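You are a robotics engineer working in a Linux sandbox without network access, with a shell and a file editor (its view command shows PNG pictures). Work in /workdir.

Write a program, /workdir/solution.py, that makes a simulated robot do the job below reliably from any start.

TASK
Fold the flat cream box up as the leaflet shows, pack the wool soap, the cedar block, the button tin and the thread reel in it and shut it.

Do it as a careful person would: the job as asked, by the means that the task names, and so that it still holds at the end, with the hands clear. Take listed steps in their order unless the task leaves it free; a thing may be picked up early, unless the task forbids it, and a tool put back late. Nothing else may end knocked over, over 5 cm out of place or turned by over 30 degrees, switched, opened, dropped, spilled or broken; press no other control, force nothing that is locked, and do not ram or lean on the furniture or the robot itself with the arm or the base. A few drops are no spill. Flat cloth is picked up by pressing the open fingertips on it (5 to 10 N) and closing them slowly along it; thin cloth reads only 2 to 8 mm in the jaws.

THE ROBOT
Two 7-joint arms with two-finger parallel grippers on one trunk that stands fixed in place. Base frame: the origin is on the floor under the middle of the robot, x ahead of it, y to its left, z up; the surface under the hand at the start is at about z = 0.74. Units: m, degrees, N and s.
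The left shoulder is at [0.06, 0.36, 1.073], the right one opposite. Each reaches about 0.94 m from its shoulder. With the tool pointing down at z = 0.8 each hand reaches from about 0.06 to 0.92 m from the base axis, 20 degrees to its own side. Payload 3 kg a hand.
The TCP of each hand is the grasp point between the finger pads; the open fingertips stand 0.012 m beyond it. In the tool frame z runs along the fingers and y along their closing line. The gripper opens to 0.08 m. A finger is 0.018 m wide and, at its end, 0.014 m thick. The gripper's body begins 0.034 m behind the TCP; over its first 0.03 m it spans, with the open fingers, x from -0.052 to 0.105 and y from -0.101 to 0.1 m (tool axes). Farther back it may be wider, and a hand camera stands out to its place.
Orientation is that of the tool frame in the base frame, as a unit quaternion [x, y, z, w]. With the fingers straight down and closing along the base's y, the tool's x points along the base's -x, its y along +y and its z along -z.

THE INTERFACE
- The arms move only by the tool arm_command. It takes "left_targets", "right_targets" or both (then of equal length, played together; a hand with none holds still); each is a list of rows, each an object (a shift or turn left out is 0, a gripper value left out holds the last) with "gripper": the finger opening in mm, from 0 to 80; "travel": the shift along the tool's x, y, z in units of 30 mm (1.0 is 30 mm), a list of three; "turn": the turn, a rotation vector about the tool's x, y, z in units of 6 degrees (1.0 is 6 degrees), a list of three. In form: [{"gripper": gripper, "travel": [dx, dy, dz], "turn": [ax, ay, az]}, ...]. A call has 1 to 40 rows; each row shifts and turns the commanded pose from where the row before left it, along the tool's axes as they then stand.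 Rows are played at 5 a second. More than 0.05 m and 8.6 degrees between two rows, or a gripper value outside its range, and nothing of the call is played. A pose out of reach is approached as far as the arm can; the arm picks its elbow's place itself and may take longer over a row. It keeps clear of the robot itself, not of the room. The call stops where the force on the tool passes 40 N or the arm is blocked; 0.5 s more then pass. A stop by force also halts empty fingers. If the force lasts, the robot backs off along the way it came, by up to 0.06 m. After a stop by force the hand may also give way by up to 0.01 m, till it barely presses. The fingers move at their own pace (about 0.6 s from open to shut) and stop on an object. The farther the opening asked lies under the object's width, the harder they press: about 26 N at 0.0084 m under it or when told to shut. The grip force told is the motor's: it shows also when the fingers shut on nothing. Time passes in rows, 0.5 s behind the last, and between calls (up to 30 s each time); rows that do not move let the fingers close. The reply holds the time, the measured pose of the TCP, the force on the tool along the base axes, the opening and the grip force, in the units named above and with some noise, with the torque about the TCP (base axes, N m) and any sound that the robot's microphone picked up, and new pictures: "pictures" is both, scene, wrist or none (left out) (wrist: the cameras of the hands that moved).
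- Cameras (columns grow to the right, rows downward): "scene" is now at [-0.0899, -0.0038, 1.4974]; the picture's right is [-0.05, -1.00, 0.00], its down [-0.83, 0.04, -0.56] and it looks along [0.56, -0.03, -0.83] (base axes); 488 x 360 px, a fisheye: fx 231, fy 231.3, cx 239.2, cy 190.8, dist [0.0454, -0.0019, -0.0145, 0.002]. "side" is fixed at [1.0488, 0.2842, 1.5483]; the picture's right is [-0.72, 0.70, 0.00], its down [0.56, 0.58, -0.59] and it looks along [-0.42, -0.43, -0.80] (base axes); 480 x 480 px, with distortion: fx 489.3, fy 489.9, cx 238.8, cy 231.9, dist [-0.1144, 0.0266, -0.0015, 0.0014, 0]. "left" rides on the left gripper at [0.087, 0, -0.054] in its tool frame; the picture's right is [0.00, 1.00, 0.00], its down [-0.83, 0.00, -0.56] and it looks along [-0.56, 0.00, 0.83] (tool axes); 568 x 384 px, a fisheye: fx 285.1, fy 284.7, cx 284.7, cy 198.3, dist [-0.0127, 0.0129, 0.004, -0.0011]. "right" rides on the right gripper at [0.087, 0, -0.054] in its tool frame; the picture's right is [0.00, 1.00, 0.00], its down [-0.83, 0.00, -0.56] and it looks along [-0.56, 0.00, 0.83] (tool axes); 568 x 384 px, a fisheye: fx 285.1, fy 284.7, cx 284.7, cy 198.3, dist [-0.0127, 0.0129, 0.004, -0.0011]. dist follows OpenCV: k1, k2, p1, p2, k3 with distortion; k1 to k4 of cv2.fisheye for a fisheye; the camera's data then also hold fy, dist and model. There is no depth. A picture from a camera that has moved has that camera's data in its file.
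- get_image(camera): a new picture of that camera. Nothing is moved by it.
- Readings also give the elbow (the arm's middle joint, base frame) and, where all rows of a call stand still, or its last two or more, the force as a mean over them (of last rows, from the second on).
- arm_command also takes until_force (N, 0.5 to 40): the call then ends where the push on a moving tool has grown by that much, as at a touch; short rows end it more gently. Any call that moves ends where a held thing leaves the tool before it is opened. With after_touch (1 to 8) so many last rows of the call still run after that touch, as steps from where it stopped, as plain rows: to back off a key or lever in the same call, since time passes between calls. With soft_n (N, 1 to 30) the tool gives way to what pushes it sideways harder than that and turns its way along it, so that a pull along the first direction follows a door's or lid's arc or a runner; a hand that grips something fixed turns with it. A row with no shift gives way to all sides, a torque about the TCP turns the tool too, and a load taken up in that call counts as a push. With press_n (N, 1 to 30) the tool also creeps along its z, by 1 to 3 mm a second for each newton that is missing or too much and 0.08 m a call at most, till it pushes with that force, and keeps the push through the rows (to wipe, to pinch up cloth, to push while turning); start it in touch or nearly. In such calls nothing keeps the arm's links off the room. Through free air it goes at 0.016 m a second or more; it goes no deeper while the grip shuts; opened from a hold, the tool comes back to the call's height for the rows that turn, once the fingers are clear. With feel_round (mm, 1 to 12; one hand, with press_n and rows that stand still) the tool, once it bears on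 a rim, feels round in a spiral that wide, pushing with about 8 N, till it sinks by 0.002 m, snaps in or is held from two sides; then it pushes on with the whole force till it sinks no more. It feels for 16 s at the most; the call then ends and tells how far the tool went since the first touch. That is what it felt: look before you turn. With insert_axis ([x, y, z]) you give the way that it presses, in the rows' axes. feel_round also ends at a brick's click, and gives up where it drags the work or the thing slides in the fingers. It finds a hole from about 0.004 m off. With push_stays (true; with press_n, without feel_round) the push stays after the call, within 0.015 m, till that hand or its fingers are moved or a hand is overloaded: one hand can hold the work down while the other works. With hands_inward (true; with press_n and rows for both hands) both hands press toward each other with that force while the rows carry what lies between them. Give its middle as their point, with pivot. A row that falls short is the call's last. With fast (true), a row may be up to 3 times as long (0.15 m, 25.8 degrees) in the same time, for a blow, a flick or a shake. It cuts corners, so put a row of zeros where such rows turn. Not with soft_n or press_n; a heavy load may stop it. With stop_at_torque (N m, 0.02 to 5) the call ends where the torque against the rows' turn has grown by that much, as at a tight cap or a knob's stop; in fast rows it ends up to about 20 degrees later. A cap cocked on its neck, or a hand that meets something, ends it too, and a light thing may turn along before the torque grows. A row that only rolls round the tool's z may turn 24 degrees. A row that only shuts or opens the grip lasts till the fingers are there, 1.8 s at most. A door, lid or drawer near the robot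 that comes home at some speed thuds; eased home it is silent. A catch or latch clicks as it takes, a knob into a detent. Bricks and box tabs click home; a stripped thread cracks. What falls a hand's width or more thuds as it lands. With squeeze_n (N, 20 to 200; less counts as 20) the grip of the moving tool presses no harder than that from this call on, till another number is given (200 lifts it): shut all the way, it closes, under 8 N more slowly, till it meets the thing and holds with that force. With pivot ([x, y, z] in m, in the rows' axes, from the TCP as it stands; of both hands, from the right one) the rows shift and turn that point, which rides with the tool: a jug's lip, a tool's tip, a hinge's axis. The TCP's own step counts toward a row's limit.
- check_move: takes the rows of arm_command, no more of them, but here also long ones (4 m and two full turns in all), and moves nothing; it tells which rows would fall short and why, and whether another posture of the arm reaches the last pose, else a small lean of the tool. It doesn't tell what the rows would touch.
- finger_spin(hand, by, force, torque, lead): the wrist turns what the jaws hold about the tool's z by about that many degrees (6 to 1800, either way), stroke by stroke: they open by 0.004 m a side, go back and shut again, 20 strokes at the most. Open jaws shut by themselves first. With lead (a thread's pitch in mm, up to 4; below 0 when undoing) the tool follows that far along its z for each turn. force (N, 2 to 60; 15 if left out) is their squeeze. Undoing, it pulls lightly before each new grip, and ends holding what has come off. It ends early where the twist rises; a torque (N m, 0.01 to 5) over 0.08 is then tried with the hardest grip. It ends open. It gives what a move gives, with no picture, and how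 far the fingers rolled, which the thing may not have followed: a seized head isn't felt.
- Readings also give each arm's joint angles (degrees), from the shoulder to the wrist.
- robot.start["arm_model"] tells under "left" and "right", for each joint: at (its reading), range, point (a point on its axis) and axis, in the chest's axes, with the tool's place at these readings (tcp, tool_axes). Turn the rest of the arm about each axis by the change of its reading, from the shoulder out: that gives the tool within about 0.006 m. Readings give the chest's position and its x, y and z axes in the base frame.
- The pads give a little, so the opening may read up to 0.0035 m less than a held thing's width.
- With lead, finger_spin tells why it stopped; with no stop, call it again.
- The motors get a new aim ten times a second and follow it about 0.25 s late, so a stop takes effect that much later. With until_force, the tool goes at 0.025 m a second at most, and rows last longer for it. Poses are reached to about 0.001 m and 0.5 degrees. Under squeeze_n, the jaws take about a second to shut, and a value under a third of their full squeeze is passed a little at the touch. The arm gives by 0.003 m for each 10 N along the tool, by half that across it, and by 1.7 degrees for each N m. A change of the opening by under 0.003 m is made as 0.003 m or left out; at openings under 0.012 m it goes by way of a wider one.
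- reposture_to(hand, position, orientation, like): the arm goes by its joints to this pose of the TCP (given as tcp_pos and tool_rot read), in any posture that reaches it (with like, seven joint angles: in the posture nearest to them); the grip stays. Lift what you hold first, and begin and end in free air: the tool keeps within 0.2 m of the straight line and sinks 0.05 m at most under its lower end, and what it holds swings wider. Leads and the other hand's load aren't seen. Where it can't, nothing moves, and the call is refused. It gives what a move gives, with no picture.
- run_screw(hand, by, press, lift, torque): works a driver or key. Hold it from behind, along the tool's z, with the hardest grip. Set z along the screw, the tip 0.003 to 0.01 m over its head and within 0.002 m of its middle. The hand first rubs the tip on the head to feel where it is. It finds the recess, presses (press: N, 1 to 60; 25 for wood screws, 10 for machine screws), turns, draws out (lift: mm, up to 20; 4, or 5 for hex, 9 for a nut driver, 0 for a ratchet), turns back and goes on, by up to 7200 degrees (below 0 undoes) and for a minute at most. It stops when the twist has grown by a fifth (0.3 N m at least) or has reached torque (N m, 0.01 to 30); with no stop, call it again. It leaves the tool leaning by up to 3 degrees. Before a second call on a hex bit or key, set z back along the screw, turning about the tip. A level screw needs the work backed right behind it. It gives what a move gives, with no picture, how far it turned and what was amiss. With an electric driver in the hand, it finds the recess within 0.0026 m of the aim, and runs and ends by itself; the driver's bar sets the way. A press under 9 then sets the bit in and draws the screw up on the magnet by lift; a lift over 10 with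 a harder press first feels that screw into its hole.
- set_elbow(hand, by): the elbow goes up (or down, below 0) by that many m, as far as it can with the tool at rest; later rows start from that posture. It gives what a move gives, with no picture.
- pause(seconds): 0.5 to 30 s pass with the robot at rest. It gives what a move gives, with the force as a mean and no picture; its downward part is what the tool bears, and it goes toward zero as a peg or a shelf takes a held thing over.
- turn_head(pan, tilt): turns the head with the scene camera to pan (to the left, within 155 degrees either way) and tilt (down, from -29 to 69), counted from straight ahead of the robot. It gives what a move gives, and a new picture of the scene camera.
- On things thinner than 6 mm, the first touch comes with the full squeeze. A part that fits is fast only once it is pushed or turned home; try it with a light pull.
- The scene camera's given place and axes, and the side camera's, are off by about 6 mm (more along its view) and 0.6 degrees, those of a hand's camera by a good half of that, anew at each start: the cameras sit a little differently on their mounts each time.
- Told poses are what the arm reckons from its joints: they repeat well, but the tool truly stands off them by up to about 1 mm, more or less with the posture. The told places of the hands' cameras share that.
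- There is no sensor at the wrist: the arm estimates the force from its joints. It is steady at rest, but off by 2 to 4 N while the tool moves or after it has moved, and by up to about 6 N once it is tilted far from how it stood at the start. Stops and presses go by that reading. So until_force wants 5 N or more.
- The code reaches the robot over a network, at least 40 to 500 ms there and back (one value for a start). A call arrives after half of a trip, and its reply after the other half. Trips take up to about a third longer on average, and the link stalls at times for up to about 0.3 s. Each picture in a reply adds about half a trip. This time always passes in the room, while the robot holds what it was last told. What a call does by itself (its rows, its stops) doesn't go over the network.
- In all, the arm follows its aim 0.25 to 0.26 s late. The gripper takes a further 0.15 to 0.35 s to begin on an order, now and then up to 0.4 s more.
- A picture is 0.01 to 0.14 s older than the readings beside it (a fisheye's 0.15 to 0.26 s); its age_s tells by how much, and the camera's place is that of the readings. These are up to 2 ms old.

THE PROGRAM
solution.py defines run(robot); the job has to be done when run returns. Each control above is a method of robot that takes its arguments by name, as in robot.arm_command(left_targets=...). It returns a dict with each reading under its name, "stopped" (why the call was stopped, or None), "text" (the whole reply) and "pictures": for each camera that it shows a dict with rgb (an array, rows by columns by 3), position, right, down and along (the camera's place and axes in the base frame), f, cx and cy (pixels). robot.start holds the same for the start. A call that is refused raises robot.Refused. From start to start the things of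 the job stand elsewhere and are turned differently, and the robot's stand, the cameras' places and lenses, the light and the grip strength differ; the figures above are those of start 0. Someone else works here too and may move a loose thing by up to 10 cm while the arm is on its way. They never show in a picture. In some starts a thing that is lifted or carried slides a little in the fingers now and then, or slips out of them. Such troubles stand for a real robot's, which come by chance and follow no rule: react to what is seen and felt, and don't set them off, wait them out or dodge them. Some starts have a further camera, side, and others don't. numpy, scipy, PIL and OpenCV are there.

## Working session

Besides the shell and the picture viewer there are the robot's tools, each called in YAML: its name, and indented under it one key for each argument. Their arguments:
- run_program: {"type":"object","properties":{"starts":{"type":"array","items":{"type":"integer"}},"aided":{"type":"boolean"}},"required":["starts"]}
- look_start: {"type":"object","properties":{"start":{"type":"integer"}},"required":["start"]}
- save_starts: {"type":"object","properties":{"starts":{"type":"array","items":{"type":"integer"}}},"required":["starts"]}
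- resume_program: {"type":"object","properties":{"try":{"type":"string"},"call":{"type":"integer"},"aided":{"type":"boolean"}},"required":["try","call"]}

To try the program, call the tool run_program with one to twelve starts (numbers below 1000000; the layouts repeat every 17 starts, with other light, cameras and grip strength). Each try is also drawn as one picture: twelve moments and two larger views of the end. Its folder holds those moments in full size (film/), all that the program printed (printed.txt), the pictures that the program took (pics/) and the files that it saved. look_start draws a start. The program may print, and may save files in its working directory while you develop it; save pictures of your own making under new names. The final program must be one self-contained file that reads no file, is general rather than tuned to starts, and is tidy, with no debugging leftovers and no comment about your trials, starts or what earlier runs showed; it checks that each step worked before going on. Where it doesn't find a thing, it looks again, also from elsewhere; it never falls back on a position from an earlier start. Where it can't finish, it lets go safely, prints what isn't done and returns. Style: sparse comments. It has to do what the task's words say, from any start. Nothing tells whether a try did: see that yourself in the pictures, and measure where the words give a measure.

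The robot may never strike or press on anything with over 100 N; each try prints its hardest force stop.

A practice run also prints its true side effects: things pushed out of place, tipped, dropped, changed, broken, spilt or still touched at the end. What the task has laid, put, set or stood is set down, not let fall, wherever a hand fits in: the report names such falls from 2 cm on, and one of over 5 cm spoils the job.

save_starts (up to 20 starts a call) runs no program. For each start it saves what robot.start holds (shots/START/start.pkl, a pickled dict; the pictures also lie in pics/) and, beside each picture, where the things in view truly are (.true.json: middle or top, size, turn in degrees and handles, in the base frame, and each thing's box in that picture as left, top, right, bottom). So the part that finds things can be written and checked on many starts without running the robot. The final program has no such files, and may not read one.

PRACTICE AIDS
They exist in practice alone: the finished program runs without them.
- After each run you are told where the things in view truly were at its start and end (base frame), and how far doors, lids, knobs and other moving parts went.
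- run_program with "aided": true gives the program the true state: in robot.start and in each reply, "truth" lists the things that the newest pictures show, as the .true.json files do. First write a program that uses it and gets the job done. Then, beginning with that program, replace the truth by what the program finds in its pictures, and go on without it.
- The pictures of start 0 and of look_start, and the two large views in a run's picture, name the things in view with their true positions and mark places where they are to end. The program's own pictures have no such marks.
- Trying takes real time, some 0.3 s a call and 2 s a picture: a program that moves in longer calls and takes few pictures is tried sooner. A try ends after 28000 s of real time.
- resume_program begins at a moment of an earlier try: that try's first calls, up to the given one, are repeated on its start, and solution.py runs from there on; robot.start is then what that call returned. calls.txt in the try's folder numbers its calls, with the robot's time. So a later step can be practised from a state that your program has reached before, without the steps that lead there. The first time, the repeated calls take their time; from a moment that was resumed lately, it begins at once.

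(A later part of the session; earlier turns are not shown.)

run_program:
  starts: [61,74,75,76,77,78,79,80]
  aided: true

```text
start 61: the program ran to its end; ended at 1043 s after 527 calls; force stops 0; side effects: none; picture: runs/123_start61/film.png
truly, at the start (base frame, m): flat cream box middle [0.627, -0.09, 0.741], turned 164.0 degrees; wool soap middle [0.857, -0.115, 0.749], turned 164.0 degrees; flat cream box inside top [0.626, -0.092, 0.743], turned 164.0 degrees; cedar block middle [0.802, 0.028, 0.749], turned 41.0 degrees; button tin middle [0.401, -0.046, 0.749], turned 71.0 degrees; thread reel middle [0.447, -0.124, 0.75], turned -50.0 degrees; flat cream box lid flap middle [0.56, -0.325, 0.741], turned to 0.0 degrees (shut 90.0, open 0.0); flat cream box lid middle [0.581, -0.251, 0.741], turned to -0.0 degrees (shut 90.0, open 0.0); flat cream box inner wall middle [0.663, 0.037, 0.741], turned to 0.0 degrees (shut 90.0, open 0.0); flat cream box right lid wing middle [0.492, -0.228, 0.741], turned to 0.0 degrees (shut 90.0, open 0.0); flat cream box right front ear middle [0.554, 0.022, 0.741], turned to -0.0 degrees (shut 90.0, open 0.0); box leaflet middle [0.654, -0.546, 0.873], turned -171.0 degrees; flat cream box wall top middle [0.657, 0.015, 0.741], turned to -0.0 degrees (shut 90.0, open 0.0); flat cream box left lid wing middle [0.668, -0.278, 0.741], turned to 0.0 degrees (shut 90.0, open 0.0); flat cream box front wall middle [0.65, -0.007, 0.741], turned to -0.0 degrees (shut 90.0, open 0.0); flat cream box back wall middle [0.603, -0.173, 0.741], turned to -0.0 degrees (shut 90.0, open 0.0)
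truly, at the end (base frame, m): flat cream box middle [0.58, 0.016, 0.741], turned 178.0 degrees; wool soap middle [0.545, 0.025, 0.752], turned 179.0 degrees; flat cream box inside top [0.58, 0.014, 0.743], turned 178.0 degrees; cedar block middle [0.618, 0.025, 0.752], turned -2.0 degrees; button tin middle [0.611, -0.018, 0.752], turned 100.0 degrees; thread reel middle [0.547, -0.019, 0.753], turned 8.0 degrees; box leaflet middle [0.654, -0.546, 0.873], turned -171.0 degrees; flat cream box wall top middle [0.582, 0.08, 0.781], turned to 81.0 degrees (shut 90.0, open 0.0); flat cream box front wall middle [0.582, 0.083, 0.761], turned to 89.3 degrees (shut 90.0, open 0.0); flat cream box inner wall middle [0.582, 0.076, 0.762], turned to 97.8 degrees (shut 90.0, open 0.0); flat cream box left front ear middle [0.64, 0.078, 0.761], turned to 89.5 degrees (shut 90.0, open 0.0); flat cream box lid flap middle [0.582, 0.071, 0.764], turned to 85.4 degrees (shut 90.0, open 0.0); flat cream box right front ear middle [0.525, 0.081, 0.761], turned to 89.5 degrees (shut 90.0, open 0.0)
truly, parts that move: flat cream box lid flap turns from 90 (shut) to 0 (open) degrees: 0 at the start, 0 to 107.9 on the way, 85.4 at the end; flat cream box lid turns from 90 (shut) to 0 (open) degrees: -0 at the start, -0 to 93.9 on the way, 93.9 at the end; flat cream box inner wall turns from 90 (shut) to 0 (open) degrees: 0 at the start, 0 to 108.4 on the way, 97.8 at the end; flat cream box right lid wing turns from 90 (shut) to 0 (open) degrees: 0 at the start, 0 to 158.4 on the way, 93.9 at the end; flat cream box right front ear turns from 90 (shut) to 0 (open) degrees: -0 at the start, -39.1 to 159.6 on the way, 89.5 at the end; flat cream box wall top turns from 90 (shut) to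 0 (open) degrees: -0 at the start, -0 to 98.7 on the way, 81 at the end; flat cream box left lid wing turns from 90 (shut) to 0 (open) degrees: 0 at the start, 0 to 165 on the way, 97.8 at the end; flat cream box front wall turns from 90 (shut) to 0 (open) degrees: -0 at the start, -0 to 90.8 on the way, 89.3 at the end

start 74: the program ran to its end; ended at 958 s after 571 calls; force stops 0; side effects: none; picture: runs/123_start74/film.png
truly, at the start (base frame, m): flat cream box middle [0.642, 0.014, 0.741], turned 157.0 degrees; wool soap middle [0.834, 0.102, 0.749], turned 171.0 degrees; flat cream box inside top [0.641, 0.012, 0.743], turned 157.0 degrees; cedar block middle [0.825, -0.099, 0.749], turned 134.0 degrees; button tin middle [0.393, 0.032, 0.749], turned 109.0 degrees; thread reel middle [0.484, 0.082, 0.75], turned 93.0 degrees; flat cream box lid flap middle [0.547, -0.211, 0.741], turned to 0.0 degrees (shut 90.0, open 0.0); box leaflet middle [0.616, -0.43, 0.873], turned -165.0 degrees; flat cream box left lid wing middle [0.66, -0.178, 0.741], turned to 0.0 degrees (shut 90.0, open 0.0); flat cream box lid middle [0.577, -0.14, 0.741], turned to -0.0 degrees (shut 90.0, open 0.0); flat cream box right front ear middle [0.583, 0.133, 0.741], turned to -0.0 degrees (shut 90.0, open 0.0); flat cream box right lid wing middle [0.492, -0.107, 0.741], turned to 0.0 degrees (shut 90.0, open 0.0); flat cream box back wall middle [0.609, -0.066, 0.741], turned to -0.0 degrees (shut 90.0, open 0.0); flat cream box left back ear middle [0.702, -0.104, 0.741], turned to 0.0 degrees (shut 90.0, open 0.0); flat cream box inner wall middle [0.693, 0.135, 0.741], turned to 0.0 degrees (shut 90.0, open 0.0); flat cream box wall top middle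 [0.685, 0.114, 0.741], turned to -0.0 degrees (shut 90.0, open 0.0)
truly, at the end (base frame, m): flat cream box middle [0.581, 0.055, 0.741], turned 179.0 degrees; wool soap middle [0.545, 0.063, 0.752], turned 179.0 degrees; flat cream box inside top [0.58, 0.053, 0.743], turned 179.0 degrees; cedar block middle [0.618, 0.064, 0.752], turned -1.0 degrees; button tin middle [0.611, 0.021, 0.752], turned 107.0 degrees; thread reel middle [0.548, 0.021, 0.753], turned 122.0 degrees; box leaflet middle [0.616, -0.43, 0.873], turned -165.0 degrees; flat cream box wall top middle [0.582, 0.118, 0.781], turned to 80.5 degrees (shut 90.0, open 0.0); flat cream box front wall middle [0.582, 0.122, 0.761], turned to 89.3 degrees (shut 90.0, open 0.0); flat cream box inner wall middle [0.582, 0.115, 0.762], turned to 98.3 degrees (shut 90.0, open 0.0); flat cream box lid flap middle [0.582, 0.11, 0.765], turned to 85.7 degrees (shut 90.0, open 0.0); flat cream box left front ear middle [0.639, 0.117, 0.761], turned to 89.5 degrees (shut 90.0, open 0.0); flat cream box right front ear middle [0.524, 0.119, 0.761], turned to 89.5 degrees (shut 90.0, open 0.0); flat cream box lid middle [0.58, 0.048, 0.78], turned to 93.5 degrees (shut 90.0, open 0.0)
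truly, parts that move: flat cream box lid flap turns from 90 (shut) to 0 (open) degrees: 0 at the start, 0 to 101.9 on the way, 85.7 at the end; flat cream box left lid wing turns from 90 (shut) to 0 (open) degrees: 0 at the start, 0 to 163.5 on the way, 96.6 at the end; flat cream box lid turns from 90 (shut) to 0 (open) degrees: -0 at the start, -0 to 93.5 on the way, 93.5 at the end; flat cream box right front ear turns from 90 (shut) to 0 (open) degrees: -0 at the start, -48.4 to 159.3 on the way, 89.5 at the end; flat cream box right lid wing turns from 90 (shut) to 0 (open) degrees: 0 at the start, 0 to 159.4 on the way, 94.2 at the end; flat cream box back wall turns from 90 (shut) to 0 (open) degrees: -0 at the start, -0.2 to 90.6 on the way, 86.8 at the end; flat cream box left back ear turns from 90 (shut) to 0 (open) degrees: 0 at the start, -31.3 to 154.4 on the way, 89.3 at the end; flat cream box inner wall turns from 90 (shut) to 0 (open) degrees: 0 at the start, 0 to 101.8 on the way, 98.3 at the end

start 75: the program ran to its end; ended at 882 s after 532 calls; force stops 0; side effects: none; picture: runs/123_start75/film.png
truly, at the start (base frame, m): flat cream box middle [0.593, 0.107, 0.741], turned -180.0 degrees; wool soap middle [0.833, -0.011, 0.749], turned 116.0 degrees; flat cream box inside top [0.593, 0.105, 0.743], turned -180.0 degrees; cedar block middle [0.814, 0.106, 0.749], turned -40.0 degrees; button tin middle [0.41, 0.187, 0.749], turned -52.0 degrees; thread reel middle [0.399, -0.024, 0.75], turned 178.0 degrees; flat cream box lid flap middle [0.595, -0.137, 0.741], turned to 0.0 degrees (shut 90.0, open 0.0); flat cream box right lid wing middle [0.503, -0.063, 0.741], turned to 0.0 degrees (shut 90.0, open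 0.0); box leaflet middle [0.584, -0.37, 0.873], turned -174.0 degrees; flat cream box lid middle [0.594, -0.06, 0.741], turned to -0.0 degrees (shut 90.0, open 0.0); flat cream box right front ear middle [0.491, 0.194, 0.741], turned to 0.0 degrees (shut 90.0, open 0.0); flat cream box left lid wing middle [0.685, -0.062, 0.741], turned to 0.0 degrees (shut 90.0, open 0.0); flat cream box inner wall middle [0.592, 0.239, 0.741], turned to -0.0 degrees (shut 90.0, open 0.0); flat cream box right back ear middle [0.492, 0.021, 0.741], turned to 0.0 degrees (shut 90.0, open 0.0); flat cream box back wall middle [0.593, 0.021, 0.741], turned to -0.0 degrees (shut 90.0, open 0.0); flat cream box wall top middle [0.592, 0.216, 0.741], turned to -0.0 degrees (shut 90.0, open 0.0)
truly, at the end (base frame, m): flat cream box middle [0.577, 0.116, 0.741], turned -180.0 degrees; wool soap middle [0.542, 0.123, 0.752], turned -179.0 degrees; flat cream box inside top [0.577, 0.115, 0.743], turned -180.0 degrees; cedar block middle [0.613, 0.126, 0.752], turned 0.0 degrees; button tin middle [0.608, 0.082, 0.752], turned -52.0 degrees; thread reel middle [0.545, 0.081, 0.753], turned -122.0 degrees; box leaflet middle [0.584, -0.37, 0.873], turned -174.0 degrees; flat cream box wall top middle [0.577, 0.18, 0.781], turned to 80.5 degrees (shut 90.0, open 0.0); flat cream box front wall middle [0.577, 0.183, 0.761], turned to 89.3 degrees (shut 90.0, open 0.0); flat cream box lid flap middle [0.577, 0.171, 0.766], turned to 86.1 degrees (shut 90.0, open 0.0); flat cream box inner wall middle [0.577, 0.176, 0.762], turned to 98.3 degrees (shut 90.0, open 0.0); flat cream box left front ear middle [0.634, 0.18, 0.761], turned to 89.5 degrees (shut 90.0, open 0.0); flat cream box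 right front ear middle [0.52, 0.18, 0.76], turned to 89.5 degrees (shut 90.0, open 0.0); flat cream box lid middle [0.577, 0.109, 0.781], turned to 93.0 degrees (shut 90.0, open 0.0); flat cream box left lid wing middle [0.652, 0.112, 0.766], turned to 97.6 degrees (shut 90.0, open 0.0); flat cream box left side middle [0.659, 0.116, 0.761], turned to 88.9 degrees (shut 90.0, open 0.0)
truly, parts that move: flat cream box lid flap turns from 90 (shut) to 0 (open) degrees: 0 at the start, 0 to 101.4 on the way, 86.1 at the end; flat cream box right lid wing turns from 90 (shut) to 0 (open) degrees: 0 at the start, 0 to 164.9 on the way, 97.7 at the end; flat cream box lid turns from 90 (shut) to 0 (open) degrees: -0 at the start, -0 to 93 on the way, 93 at the end; flat cream box right front ear turns from 90 (shut) to 0 (open) degrees: 0 at the start, -58.2 to 157 on the way, 89.5 at the end; flat cream box left lid wing turns from 90 (shut) to 0 (open) degrees: 0 at the start, 0 to 165.1 on the way, 97.6 at the end; flat cream box inner wall turns from 90 (shut) to 0 (open) degrees: -0 at the start, -0.3 to 100.2 on the way, 98.3 at the end; flat cream box right back ear turns from 90 (shut) to 0 (open) degrees: 0 at the start, -58.2 to 153.1 on the way, 89.3 at the end; flat cream box back wall turns from 90 (shut) to 0 (open) degrees: -0 at the start, -0.2 to 90.6 on the way, 86.7 at the end

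start 76: the program ran to its end; ended at 859 s after 507 calls; force stops 0; side effects: none; picture: runs/123_start76/film.png
truly, at the start (base frame, m): flat cream box middle [0.553, 0.043, 0.741], turned -178.0 degrees; wool soap middle [0.828, -0.059, 0.749], turned -1.0 degrees; flat cream box inside top [0.553, 0.041, 0.743], turned -178.0 degrees; cedar block middle [0.793, -0.144, 0.749], turned 5.0 degrees; button tin middle [0.335, 0.14, 0.749], turned 158.0 degrees; thread reel middle [0.363, -0.063, 0.75], turned -16.0 degrees; flat cream box inner wall middle [0.547, 0.175, 0.741], turned to 0.0 degrees (shut 90.0, open 0.0); box leaflet middle [0.549, -0.414, 0.873], turned -173.0 degrees; flat cream box wall top middle [0.548, 0.152, 0.741], turned to -0.0 degrees (shut 90.0, open 0.0); flat cream box front wall middle [0.549, 0.129, 0.741], turned to -0.0 degrees (shut 90.0, open 0.0); flat cream box right front ear middle [0.448, 0.126, 0.741], turned to -0.0 degrees (shut 90.0, open 0.0); flat cream box left front ear middle [0.65, 0.134, 0.741], turned to -0.0 degrees (shut 90.0, open 0.0); flat cream box lid flap middle [0.563, -0.201, 0.741], turned to 0.0 degrees (shut 90.0, open 0.0); flat cream box right side middle [0.452, 0.039, 0.741], turned to 0.0 degrees (shut 90.0, open 0.0); flat cream box right lid wing middle [0.468, -0.13, 0.741], turned to 0.0 degrees (shut 90.0, open 0.0); flat cream box lid middle [0.56, -0.124, 0.741], turned to 0.0 degrees (shut 90.0, open 0.0)
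truly, at the end (base frame, m): flat cream box middle [0.571, 0.071, 0.741], turned -179.0 degrees; wool soap middle [0.535, 0.079, 0.752], turned 1.0 degrees; flat cream box inside top [0.571, 0.07, 0.743], turned -179.0 degrees; cedar block middle [0.607, 0.084, 0.752], turned 1.0 degrees; button tin middle [0.603, 0.036, 0.752], turned 159.0 degrees; thread reel middle [0.541, 0.035, 0.753], turned -15.0 degrees; box leaflet middle [0.549, -0.414, 0.873], turned -173.0 degrees; flat cream box wall top middle [0.57, 0.135, 0.781], turned to 81.0 degrees (shut 90.0, open 0.0); flat cream box front wall middle [0.57, 0.138, 0.761], turned to 89.3 degrees (shut 90.0, open 0.0); flat cream box left front ear middle [0.628, 0.136, 0.761], turned to 89.5 degrees (shut 90.0, open 0.0); flat cream box lid flap middle [0.57, 0.127, 0.767], turned to 86.5 degrees (shut 90.0, open 0.0); flat cream box inner wall middle [0.57, 0.131, 0.762], turned to 97.8 degrees (shut 90.0, open 0.0); flat cream box right front ear middle [0.514, 0.134, 0.76], turned to 89.5 degrees (shut 90.0, open 0.0); flat cream box lid middle [0.571, 0.064, 0.781], turned to 92.6 degrees (shut 90.0, open 0.0); flat cream box left lid wing middle [0.647, 0.068, 0.767], turned to 95.2 degrees (shut 90.0, open 0.0); flat cream box left side middle [0.653, 0.072, 0.761], turned to 88.8 degrees (shut 90.0, open 0.0)
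truly, parts that move: flat cream box inner wall turns from 90 (shut) to 0 (open) degrees: 0 at the start, -0.2 to 104.2 on the way, 97.8 at the end; flat cream box wall top turns from 90 (shut) to 0 (open) degrees: -0 at the start, -0 to 99 on the way, 81 at the end; flat cream box front wall turns from 90 (shut) to 0 (open) degrees: -0 at the start, -0 to 90.8 on the way, 89.3 at the end; flat cream box right front ear turns from 90 (shut) to 0 (open) degrees: -0 at the start, -62.7 to 157 on the way, 89.5 at the end; flat cream box left front ear turns from 90 (shut) to 0 (open) degrees: -0 at the start, -28.9 to 158.2 on the way, 89.5 at the end; flat cream box lid flap turns from 90 (shut) to 0 (open) degrees: 0 at the start, 0 to 102.8 on the way, 86.5 at the end; flat cream box right side turns from 90 (shut) to 0 (open) degrees: 0 at the start, 0 to 155.5 on the way, 91.7 at the end; flat cream box right lid wing turns from 90 (shut) to 0 (open) degrees: 0 at the start, 0 to 159.1 on the way, 94.1 at the end

start 77: the program ran to its end; ended at 892 s after 549 calls; force stops 0; side effects: none; picture: runs/123_start77/film.png
truly, at the start (base frame, m): flat cream box middle [0.631, -0.127, 0.741], turned 159.0 degrees; wool soap middle [0.77, -0.28, 0.749], turned 99.0 degrees; flat cream box inside top [0.631, -0.128, 0.743], turned 159.0 degrees; cedar block middle [0.855, -0.137, 0.749], turned 16.0 degrees; button tin middle [0.407, -0.063, 0.749], turned 78.0 degrees; thread reel middle [0.393, -0.203, 0.75], turned 90.0 degrees; box leaflet middle [0.619, -0.488, 0.873], turned -172.0 degrees; flat cream box inner wall middle [0.678, -0.003, 0.741], turned to 0.0 degrees (shut 90.0, open 0.0); flat cream box wall top middle [0.67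, -0.024, 0.741], turned to -0.0 degrees (shut 90.0, open 0.0); flat cream box lid flap middle [0.545, -0.355, 0.741], turned to 0.0 degrees (shut 90.0, open 0.0); flat cream box right front ear middle [0.568, -0.009, 0.741], turned to -0.0 degrees (shut 90.0, open 0.0); flat cream box front wall middle [0.662, -0.046, 0.741], turned to -0.0 degrees (shut 90.0, open 0.0); flat cream box right lid wing middle [0.486, -0.253, 0.741], turned to 0.0 degrees (shut 90.0, open 0.0); flat cream box lid middle [0.572, -0.283, 0.741], turned to -0.0 degrees (shut 90.0, open 0.0); flat cream box left front ear middle [0.757, -0.081, 0.741], turned to -0.0 degrees (shut 90.0, open 0.0); flat cream box left lid wing middle [0.657, -0.318, 0.741], turned to 0.0 degrees (shut 90.0, open 0.0)
truly, at the end (base frame, m): flat cream box middle [0.58, 0.011, 0.741], turned 179.0 degrees; wool soap middle [0.544, 0.019, 0.752], turned 179.0 degrees; flat cream box inside top [0.58, 0.01, 0.743], turned 179.0 degrees; cedar block middle [0.617, 0.022, 0.752], turned -2.0 degrees; button tin middle [0.61, -0.023, 0.752], turned 77.0 degrees; thread reel middle [0.547, -0.023, 0.753], turned 119.0 degrees; box leaflet middle [0.619, -0.488, 0.873], turned -172.0 degrees; flat cream box wall top middle [0.582, 0.075, 0.781], turned to 80.1 degrees (shut 90.0, open 0.0); flat cream box front wall middle [0.582, 0.078, 0.761], turned to 89.3 degrees (shut 90.0, open 0.0); flat cream box inner wall middle [0.581, 0.071, 0.762], turned to 98.7 degrees (shut 90.0, open 0.0); flat cream box lid flap middle [0.581, 0.067, 0.766], turned to 86.2 degrees (shut 90.0, open 0.0); flat cream box left front ear middle [0.639, 0.073, 0.761], turned to 89.5 degrees (shut 90.0, open 0.0); flat cream box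 right front ear middle [0.524, 0.076, 0.761], turned to 89.5 degrees (shut 90.0, open 0.0); flat cream box back wall middle [0.578, -0.056, 0.761], turned to 86.7 degrees (shut 90.0, open 0.0)
truly, parts that move: flat cream box inner wall turns from 90 (shut) to 0 (open) degrees: 0 at the start, -0.4 to 107.9 on the way, 98.7 at the end; flat cream box wall top turns from 90 (shut) to 0 (open) degrees: -0 at the start, -0.6 to 98.6 on the way, 80.1 at the end; flat cream box lid flap turns from 90 (shut) to 0 (open) degrees: 0 at the start, 0 to 101.2 on the way, 86.2 at the end; flat cream box right front ear turns from 90 (shut) to 0 (open) degrees: -0 at the start, -43.7 to 159.4 on the way, 89.5 at the end; flat cream box front wall turns from 90 (shut) to 0 (open) degrees: -0 at the start, -0 to 90.8 on the way, 89.3 at the end; flat cream box right lid wing turns from 90 (shut) to 0 (open) degrees: 0 at the start, 0 to 160.3 on the way, 94.8 at the end; flat cream box lid turns from 90 (shut) to 0 (open) degrees: -0 at the start, -0 to 92.9 on the way, 92.9 at the end; flat cream box left front ear turns from 90 (shut) to 0 (open) degrees: -0 at the start, -27.9 to 156.8 on the way, 89.5 at the end

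start 78: the program ran to its end; ended at 1089 s after 569 calls; force stops 0; side effects: none; picture: runs/123_start78/film.png
truly, at the start (base frame, m): flat cream box middle [0.627, -0.09, 0.741], turned 164.0 degrees; wool soap middle [0.857, -0.115, 0.749], turned 164.0 degrees; flat cream box inside top [0.626, -0.092, 0.743], turned 164.0 degrees; cedar block middle [0.802, 0.028, 0.749], turned 41.0 degrees; button tin middle [0.401, -0.046, 0.749], turned 71.0 degrees; thread reel middle [0.447, -0.124, 0.75], turned -50.0 degrees; flat cream box lid flap middle [0.56, -0.325, 0.741], turned to 0.0 degrees (shut 90.0, open 0.0); flat cream box lid middle [0.581, -0.251, 0.741], turned to -0.0 degrees (shut 90.0, open 0.0); box leaflet middle [0.654, -0.546, 0.873], turned -171.0 degrees; flat cream box right lid wing middle [0.492, -0.228, 0.741], turned to 0.0 degrees (shut 90.0, open 0.0); flat cream box left lid wing middle [0.668, -0.278, 0.741], turned to 0.0 degrees (shut 90.0, open 0.0); flat cream box back wall middle [0.603, -0.173, 0.741], turned to -0.0 degrees (shut 90.0, open 0.0); flat cream box inner wall middle [0.663, 0.036, 0.741], turned to 0.0 degrees (shut 90.0, open 0.0); flat cream box right front ear middle [0.554, 0.022, 0.741], turned to -0.0 degrees (shut 90.0, open 0.0); flat cream box wall top middle [0.657, 0.015, 0.741], turned to -0.0 degrees (shut 90.0, open 0.0); flat cream box right back ear middle [0.506, -0.145, 0.741], turned to 0.0 degrees (shut 90.0, open 0.0)
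truly, at the end (base frame, m): flat cream box middle [0.581, 0.011, 0.741], turned 179.0 degrees; wool soap middle [0.546, 0.019, 0.752], turned 179.0 degrees; flat cream box inside top [0.581, 0.009, 0.743], turned 179.0 degrees; cedar block middle [0.618, 0.02, 0.752], turned -1.0 degrees; button tin middle [0.612, -0.023, 0.752], turned 71.0 degrees; thread reel middle [0.548, -0.023, 0.753], turned -81.0 degrees; box leaflet middle [0.654, -0.546, 0.873], turned -171.0 degrees; flat cream box wall top middle [0.582, 0.075, 0.781], turned to 82.1 degrees (shut 90.0, open 0.0); flat cream box front wall middle [0.582, 0.078, 0.761], turned to 89.3 degrees (shut 90.0, open 0.0); flat cream box inner wall middle [0.582, 0.071, 0.762], turned to 96.8 degrees (shut 90.0, open 0.0); flat cream box left front ear middle [0.639, 0.074, 0.761], turned to 89.5 degrees (shut 90.0, open 0.0); flat cream box lid flap middle [0.582, 0.066, 0.765], turned to 85.9 degrees (shut 90.0, open 0.0); flat cream box right front ear middle [0.524, 0.075, 0.761], turned to 89.5 degrees (shut 90.0, open 0.0); flat cream box back wall middle [0.58, -0.057, 0.761], turned to 86.7 degrees (shut 90.0, open 0.0)
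truly, parts that move: flat cream box lid flap turns from 90 (shut) to 0 (open) degrees: 0 at the start, 0 to 102.7 on the way, 85.9 at the end; flat cream box lid turns from 90 (shut) to 0 (open) degrees: -0 at the start, -0.1 to 93.3 on the way, 93.3 at the end; flat cream box right lid wing turns from 90 (shut) to 0 (open) degrees: 0 at the start, 0 to 161.8 on the way, 95.7 at the end; flat cream box left lid wing turns from 90 (shut) to 0 (open) degrees: 0 at the start, 0 to 159.3 on the way, 94.1 at the end; flat cream box back wall turns from 90 (shut) to 0 (open) degrees: -0 at the start, -0.3 to 90.6 on the way, 86.7 at the end; flat cream box inner wall turns from 90 (shut) to 0 (open) degrees: 0 at the start, -0.7 to 108.6 on the way, 96.8 at the end; flat cream box right front ear turns from 90 (shut) to 0 (open) degrees: -0 at the start, -47.2 to 158.3 on the way, 89.5 at the end; flat cream box wall top turns from 90 (shut) to 0 (open) degrees: -0 at the start, -1.1 to 98.7 on the way, 82.1 at the end

start 79: the program ran to its end; ended at 848 s after 503 calls; force stops 0; side effects: none; picture: runs/123_start79/film.png
truly, at the start (base frame, m): flat cream box middle [0.568, -0.014, 0.741], turned -156.0 degrees; wool soap middle [0.827, -0.049, 0.749], turned -120.0 degrees; flat cream box inside top [0.569, -0.016, 0.743], turned -156.0 degrees; cedar block middle [0.77, 0.067, 0.749], turned -134.0 degrees; button tin middle [0.406, -0.09, 0.749], turned -109.0 degrees; thread reel middle [0.355, -0.213, 0.75], turned -114.0 degrees; box leaflet middle [0.56, -0.425, 0.873], turned 179.0 degrees; flat cream box right lid wing middle [0.552, -0.207, 0.741], turned to 0.0 degrees (shut 90.0, open 0.0); flat cream box right back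 ear middle [0.51, -0.133, 0.741], turned to 0.0 degrees (shut 90.0, open 0.0); flat cream box inner wall middle [0.515, 0.106, 0.741], turned to 0.0 degrees (shut 90.0, open 0.0); flat cream box left front ear middle [0.626, 0.106, 0.741], turned to -0.0 degrees (shut 90.0, open 0.0); flat cream box wall top middle [0.524, 0.086, 0.741], turned to -0.0 degrees (shut 90.0, open 0.0); flat cream box front wall middle [0.534, 0.065, 0.741], turned to -0.0 degrees (shut 90.0, open 0.0); flat cream box lid middle [0.635, -0.168, 0.741], turned to -0.0 degrees (shut 90.0, open 0.0); flat cream box lid flap middle [0.666, -0.238, 0.741], turned to 0.0 degrees (shut 90.0, open 0.0); flat cream box left side middle [0.661, 0.026, 0.741], turned to 0.0 degrees (shut 90.0, open 0.0)
truly, at the end (base frame, m): flat cream box middle [0.577, 0.061, 0.741], turned -178.0 degrees; wool soap middle [0.542, 0.067, 0.752], turned -178.0 degrees; flat cream box inside top [0.577, 0.059, 0.743], turned -178.0 degrees; cedar block middle [0.612, 0.073, 0.752], turned -177.0 degrees; button tin middle [0.61, 0.028, 0.752], turned -107.0 degrees; thread reel middle [0.546, 0.024, 0.753], turned -113.0 degrees; box leaflet middle [0.56, -0.425, 0.873], turned 179.0 degrees; flat cream box wall top middle [0.574, 0.124, 0.781], turned to 80.2 degrees (shut 90.0, open 0.0); flat cream box front wall middle [0.574, 0.127, 0.761], turned to 89.3 degrees (shut 90.0, open 0.0); flat cream box left front ear middle [0.632, 0.126, 0.761], turned to 89.5 degrees (shut 90.0, open 0.0); flat cream box inner wall middle [0.574, 0.12, 0.762], turned to 98.6 degrees (shut 90.0, open 0.0); flat cream box lid flap middle [0.575, 0.116, 0.765], turned to 85.7 degrees (shut 90.0, open 0.0); flat cream box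 right front ear middle [0.517, 0.122, 0.761], turned to 89.5 degrees (shut 90.0, open 0.0); flat cream box lid middle [0.577, 0.053, 0.78], turned to 93.6 degrees (shut 90.0, open 0.0); flat cream box left lid wing middle [0.652, 0.059, 0.766], turned to 95.8 degrees (shut 90.0, open 0.0); flat cream box left side middle [0.659, 0.064, 0.761], turned to 89.0 degrees (shut 90.0, open 0.0)
truly, parts that move: flat cream box right lid wing turns from 90 (shut) to 0 (open) degrees: 0 at the start, 0 to 158.3 on the way, 93.1 at the end; flat cream box right back ear turns from 90 (shut) to 0 (open) degrees: 0 at the start, -31 to 154.9 on the way, 89.3 at the end; flat cream box inner wall turns from 90 (shut) to 0 (open) degrees: 0 at the start, 0 to 109.4 on the way, 98.6 at the end; flat cream box left front ear turns from 90 (shut) to 0 (open) degrees: -0 at the start, -28.3 to 157.4 on the way, 89.5 at the end; flat cream box wall top turns from 90 (shut) to 0 (open) degrees: -0 at the start, -0.3 to 98.7 on the way, 80.2 at the end; flat cream box front wall turns from 90 (shut) to 0 (open) degrees: -0 at the start, -0 to 90.9 on the way, 89.3 at the end; flat cream box lid turns from 90 (shut) to 0 (open) degrees: -0 at the start, -0.1 to 93.6 on the way, 93.6 at the end; flat cream box lid flap turns from 90 (shut) to 0 (open) degrees: 0 at the start, 0 to 96.3 on the way, 85.7 at the end

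start 80: the program ran to its end; ended at 1025 s after 545 calls; force stops 1, the hardest at 40 N; side effects: none; picture: runs/123_start80/film.png
truly, at the start (base frame, m): flat cream box middle [0.56, -0.05, 0.741], turned -178.0 degrees; wool soap middle [0.867, -0.113, 0.749], turned -159.0 degrees; flat cream box inside top [0.56, -0.051, 0.743], turned -178.0 degrees; cedar block middle [0.793, -0.148, 0.749], turned 89.0 degrees; button tin middle [0.405, -0.161, 0.749], turned -136.0 degrees; thread reel middle [0.41, -0.265, 0.75], turned 53.0 degrees; flat cream box lid flap middle [0.57, -0.293, 0.741], turned to 0.0 degrees (shut 90.0, open 0.0); flat cream box right front ear middle [0.455, 0.033, 0.741], turned to -0.0 degrees (shut 90.0, open 0.0); flat cream box right lid wing middle [0.476, -0.223, 0.741], turned to 0.0 degrees (shut 90.0, open 0.0); flat cream box front wall middle [0.556, 0.037, 0.741], turned to -0.0 degrees (shut 90.0, open 0.0); flat cream box wall top middle [0.555, 0.059, 0.741], turned to -0.0 degrees (shut 90.0, open 0.0); flat cream box inner wall middle [0.554, 0.082, 0.741], turned to 0.0 degrees (shut 90.0, open 0.0); flat cream box right side middle [0.459, -0.054, 0.741], turned to 0.0 degrees (shut 90.0, open 0.0); flat cream box lid middle [0.567, -0.217, 0.741], turned to -0.0 degrees (shut 90.0, open 0.0); box leaflet middle [0.626, -0.543, 0.873], turned 177.0 degrees; flat cream box right back ear middle [0.463, -0.139, 0.741], turned to 0.0 degrees (shut 90.0, open 0.0)
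truly, at the end (base frame, m): flat cream box middle [0.576, 0.013, 0.741], turned -180.0 degrees; wool soap middle [0.541, 0.021, 0.752], turned -180.0 degrees; flat cream box inside top [0.576, 0.011, 0.743], turned -180.0 degrees; cedar block middle [0.613, 0.024, 0.752], turned -1.0 degrees; button tin middle [0.607, -0.019, 0.752], turned 165.0 degrees; thread reel middle [0.543, -0.021, 0.753], turned -38.0 degrees; box leaflet middle [0.626, -0.543, 0.873], turned 177.0 degrees; flat cream box wall top middle [0.576, 0.077, 0.781], turned to 80.5 degrees (shut 90.0, open 0.0); flat cream box front wall middle [0.576, 0.08, 0.761], turned to 89.3 degrees (shut 90.0, open 0.0); flat cream box left front ear middle [0.634, 0.076, 0.761], turned to 89.5 degrees (shut 90.0, open 0.0); flat cream box inner wall middle [0.576, 0.073, 0.762], turned to 98.3 degrees (shut 90.0, open 0.0); flat cream box lid flap middle [0.576, 0.068, 0.766], turned to 86.1 degrees (shut 90.0, open 0.0); flat cream box right front ear middle [0.519, 0.076, 0.761], turned to 89.5 degrees (shut 90.0, open 0.0); flat cream box back wall middle [0.576, -0.055, 0.761], turned to 86.7 degrees (shut 90.0, open 0.0)
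truly, parts that move: flat cream box lid flap turns from 90 (shut) to 0 (open) degrees: 0 at the start, 0 to 106.8 on the way, 86.1 at the end; flat cream box right front ear turns from 90 (shut) to 0 (open) degrees: -0 at the start, -46.2 to 159.2 on the way, 89.5 at the end; flat cream box right lid wing turns from 90 (shut) to 0 (open) degrees: 0 at the start, 0 to 157.5 on the way, 93.4 at the end; flat cream box front wall turns from 90 (shut) to 0 (open) degrees: -0 at the start, -0 to 90.7 on the way, 89.3 at the end; flat cream box wall top turns from 90 (shut) to 0 (open) degrees: -0 at the start, -0 to 98.6 on the way, 80.5 at the end; flat cream box inner wall turns from 90 (shut) to 0 (open) degrees: 0 at the start, 0 to 108.2 on the way, 98.3 at the end; flat cream box right side turns from 90 (shut) to 0 (open) degrees: 0 at the start, 0 to 150.8 on the way, 89.6 at the end; flat cream box lid turns from 90 (shut) to 0 (open) degrees: -0 at the start, -0 to 93.1 on the way, 93.1 at the end
```

```bash
cd /workdir/new && ./sm 8
```

```text
06:12:40
=== 123_start61
  survey 43 near 332 left 104 foot -447 | 
  arrange 107  | 57 tin r270/0/10 401,-43 off 0,-0 e 0,-0,0,0; 72 reel r270/0/10 445,-121 off -0,-1 e 0,-0,0,0
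  fold_sides 159  | 135 Rside=87; 159 Lside=87
  fold_ears 207  | 181 Rbe=90 Lbe=91; 207 Rside=89 Rfe=91 Lside=87 Lfe=90
  fold_front 272  | 231 front=13; H255; NOTE 257 click, click; 272 front=89
  fold_wings 326  | 301 Rwing=94; 326 Lwing=99
  fold_flap 352  | 352 flap=52
  fetch 374  | 367 soap r180/-19/12 853,-109 off -2,1 e -1,1,-1,0
  raise_back_wall 402  | 
  pack 490  | 416 soap r180/0/49 742,-51 off 1,-0 e 1,-0,1,0; 440 block r0/-19/51 800,31 off 2,-1 e -0,-0,0,0; 462 tin l60/0/49 380,-44 off 0,-1 e -0,-2,0,0; 483 reel l30/0/49 384,-121 off 0,-1 e -0,-2,0,0
  shut 524  | 524 back=90 lid=90(94)
   ALL DONE
=== 123_start74
  survey 39 near 332 left 200 foot -332 | 
  arrange 137  | button tin: nothing in the fingers; INSPECT 62 button tin [146.  96.] 23 None e[0. 0.] z9 tilt 0; 62 tin l90/0/11 392,31 off 89,-51 e 0,0,0,0; 77 tin r270/0/11 469,-19 off -1,1 e -1,0,0,0; 93 reel l90/0/11 482,81 off 0,0 e -1,-2,0,0
  fold_sides 209  | 160 Rside=8; 185 Rside=88; 209 Lside=87
  fold_ears 256  | 231 Rbe=89 Lbe=89; 256 Rside=89 Rfe=91 Lside=87 Lfe=90
  fold_front 317  | 280 front=13; H302; NOTE 307 click, click; 317 front=89
  fold_wings 387  | 343 Rwing=9; 363 Rwing=94; 387 Lwing=97
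  fold_flap 413  | 413 flap=48
  fetch 417  | 
  raise_back_wall 445  | 
  pack 533  | 460 soap l180/-19/51 830,105 off 0,0 e 0,1,1,0; 483 block r180/-19/51 821,-97 off 2,-1 e 0,0,-1,0; 505 tin l90/0/49 379,-19 off 0,-2 e 0,-2,0,0; 526 reel l60/0/49 384,80 off 0,-0 e -0,-2,0,0
  shut 568  | 568 back=89 lid=92
   ALL DONE
=== 123_start75
  survey 39 near 332 left 248 foot -269 | 
  arrange 94  | 53 tin l90/0/10 411,187 off 0,0 e 0,0,0,0; 69 reel r270/0/10 398,-23 off -1,0 e -1,-1,0,0
  fold_sides 145  | 121 Rside=91; 145 Lside=87
  fold_ears 194  | 169 Rside=84 Rbe=88 Lbe=88; 194 Rside=92 Rfe=90 Lside=87 Lfe=91
  fold_front 261  | 218 front=11; H242; NOTE 242 click, click; 261 front=89
  fold_wings 331  | 287 Rwing=9; 307 Rwing=99; 331 Lwing=99
  fold_flap 357  | 357 flap=49
  fetch 382  | 373 soap l195/-29/31 832,-10 off -2,-1 e 1,1,-1,0
  raise_back_wall 411  | 
  pack 495  | 425 soap l180/0/49 738,183 off 3,-0 e 2,0,-1,0; 446 block l0/10/50 812,105 off 1,-2 e 0,-0,0,0; 467 tin l90/0/49 380,188 off 0,-2 e 1,-2,0,0; 488 reel l30/0/49 383,-24 off 1,-1 e 0,-2,0,0
  shut 529  | 529 back=88 lid=93
   ALL DONE
=== 123_start76
  survey 39 near 288 left 196 foot -310 | 
  arrange 53  | 
  fold_sides 121  | 77 Rside=13; 97 Rside=91; 121 Lside=86
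  fold_ears 168  | 143 Rbe=90 Lbe=90; 168 Rside=92 Rfe=90 Lside=87 Lfe=90
  fold_front 235  | 192 front=13; H216; NOTE 218 click, click; 235 front=89
  fold_wings 288  | 264 Rwing=94; 288 Lwing=97
  fold_flap 314  | 314 flap=50
  fetch 355  | 329 soap r0/-29/13 826,-60 off 0,-1 e 1,0,0,0; 348 block r180/10/11 793,-143 off 2,0 e 1,0,-1,0
  raise_back_wall 382  | 
  pack 468  | 397 soap l0/0/49 736,143 off 1,-1 e 1,-1,-1,0; 419 block l0/0/49 738,44 off 0,1 e -0,0,1,0; 440 tin l90/0/49 338,138 off 0,-3 e -0,-1,0,0; 461 reel l90/0/49 363,-65 off 2,-1 e 1,-2,0,0
  shut 504  | 504 back=88 lid=92
   ALL DONE
=== 123_start77
  survey 49 near 332 left 100 foot -392 | 
  arrange 98  | 63 tin r270/0/10 404,-65 off 0,-1 e 0,-1,0,0
  fold_sides 150  | 126 Rside=88; 150 Lside=87
  fold_ears 198  | 172 Rbe=90 Lbe=90; 198 Rside=89 Rfe=91 Lside=87 Lfe=89
  fold_front 264  | 222 front=12; H245; H246; NOTE 249 click, click; 264 front=88
  fold_wings 339  | 290 Rwing=6; 314 Rwing=95; 339 Lwing=97
  fold_flap 365  | 365 flap=51
  fetch 397  | INSPECT 392 wool soap [-171.  -52.] 12 None e[-2.  0.] z9 tilt 0; 392 soap r180/-19/12 766,-279 off 4,2 e -2,0,0,0
  raise_back_wall 424  | 
  pack 511  | 438 soap l180/0/49 752,58 off 1,0 e 0,1,-1,0; 461 block r0/-19/51 851,-137 off 2,-0 e 0,-0,0,0; 483 tin l90/0/49 380,-65 off 0,-1 e 0,-2,0,0; 504 reel l60/0/49 389,-204 off 0,-1 e -0,-2,0,0
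  shut 546  | 546 back=88 lid=92
   ALL DONE
=== 123_start78
  survey 43 near 332 left 100 foot -453 | 
  arrange 107  | 57 tin r270/0/10 401,-48 off -1,0 e -1,-1,0,0; 72 reel r270/0/10 445,-125 off -0,-0 e -1,-0,0,0
  fold_sides 159  | 135 Rside=89; 159 Lside=87
  fold_ears 207  | 181 Rside=84 Rbe=90 Lbe=90; 207 Rside=90 Rfe=92 Lside=87 Lfe=92
  fold_front 268  | 232 front=12; NOTE 258 click, click; 268 front=91
  fold_wings 344  | 295 Rwing=2; 320 Rwing=97; 344 Lwing=96
  fold_flap 370  | 370 flap=52
  fetch 415  | INSPECT 389 wool soap [-309.  180.] -8 None e[0. 2.] z9 tilt 0; 389 soap r180/-19/12 853,-109 off 142,-121 e 0,2,6,0; 406 soap r180/-29/13 886,-173 off 0,0 e -1,1,0,0
  raise_back_wall 443  | 
  pack 532  | 458 soap r180/0/49 744,-52 off 2,1 e 1,0,1,0; 482 block r0/-19/51 799,30 off 1,-1 e -1,0,-1,0; 504 tin l90/0/49 379,-48 off 1,-3 e -1,-4,0,0; 525 reel l120/0/49 384,-124 off 1,0 e 1,-2,0,0
  shut 566  | 566 back=89 lid=92
   ALL DONE
=== 123_start79
  survey 39 near 284 left 148 foot -328 | 
  arrange 80  | 53 tin r270/0/10 405,-91 off 0,0 e 0,0,0,0
  fold_sides 132  | 107 Rside=86; 132 Lside=87
  fold_ears 181  | 156 Rbe=90 Lbe=90; 181 Rside=87 Rfe=91 Lside=87 Lfe=90
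  fold_front 250  | 205 front=11; H228; NOTE 234 click, click; 250 front=89
  fold_wings 303  | 279 Rwing=94; 303 Lwing=98
  fold_flap 330  | 330 flap=51
  fetch 353  | 345 soap r0/19/12 821,-52 off 0,1 e 0,2,3,0
  raise_back_wall 380  | 
  pack 465  | 395 soap r180/-10/50 748,-35 off 1,1 e -1,1,0,0; 416 block l0/0/49 766,63 off -5,0 e -5,-0,-1,0; 437 tin l90/0/49 380,-92 off 1,-2 e -0,-2,0,0; 458 reel l90/0/49 352,-213 off 1,-1 e 1,-2,0,0
  shut 500  | 500 back=89 lid=92
   ALL DONE
=== 123_start80
  survey 39 near 332 left 100 foot -438 | 
  arrange 89  | 53 tin r270/0/11 407,-159 off 0,-1 e 0,-1,0,0; STOP 65 stopped in row 5 (left hand):  40 N 
  fold_sides 141  | 117 Rside=88; 141 Lside=87
  fold_ears 189  | 163 Rbe=90 Lbe=90; 189 Rside=89 Rfe=92 Lside=87 Lfe=91
  fold_front 252  | 214 front=13; H236; H238; NOTE 241 click, click; 252 front=90
  fold_wings 307  | 283 Rwing=93; 307 Lwing=98
  fold_flap 333  | 333 flap=53
  fetch 358  | 349 soap r180/-29/13 864,-111 off -1,0 e 0,1,0,0
  raise_back_wall 387  | 
  pack 506  | wool soap: nothing in the fingers; INSPECT 410 wool soap [-171.   39.] -9 None e[-0.  1.] z9 tilt 0; 410 soap l0/0/49 739,56 off 206,-48 e -0,1,0,0; 431 soap r180/0/49 746,-27 off 1,0 e 0,0,0,0; 454 block r180/0/49 793,-146 off 3,0 e 2,0,1,0; 476 tin l150/0/49 380,-161 off 1,-1 e 0,-2,0,0; 498 reel l180/0/49 411,-263 off 1,0 e 1,-2,0,0
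  shut 542  | 542 back=89 lid=92
   ALL DONE
```

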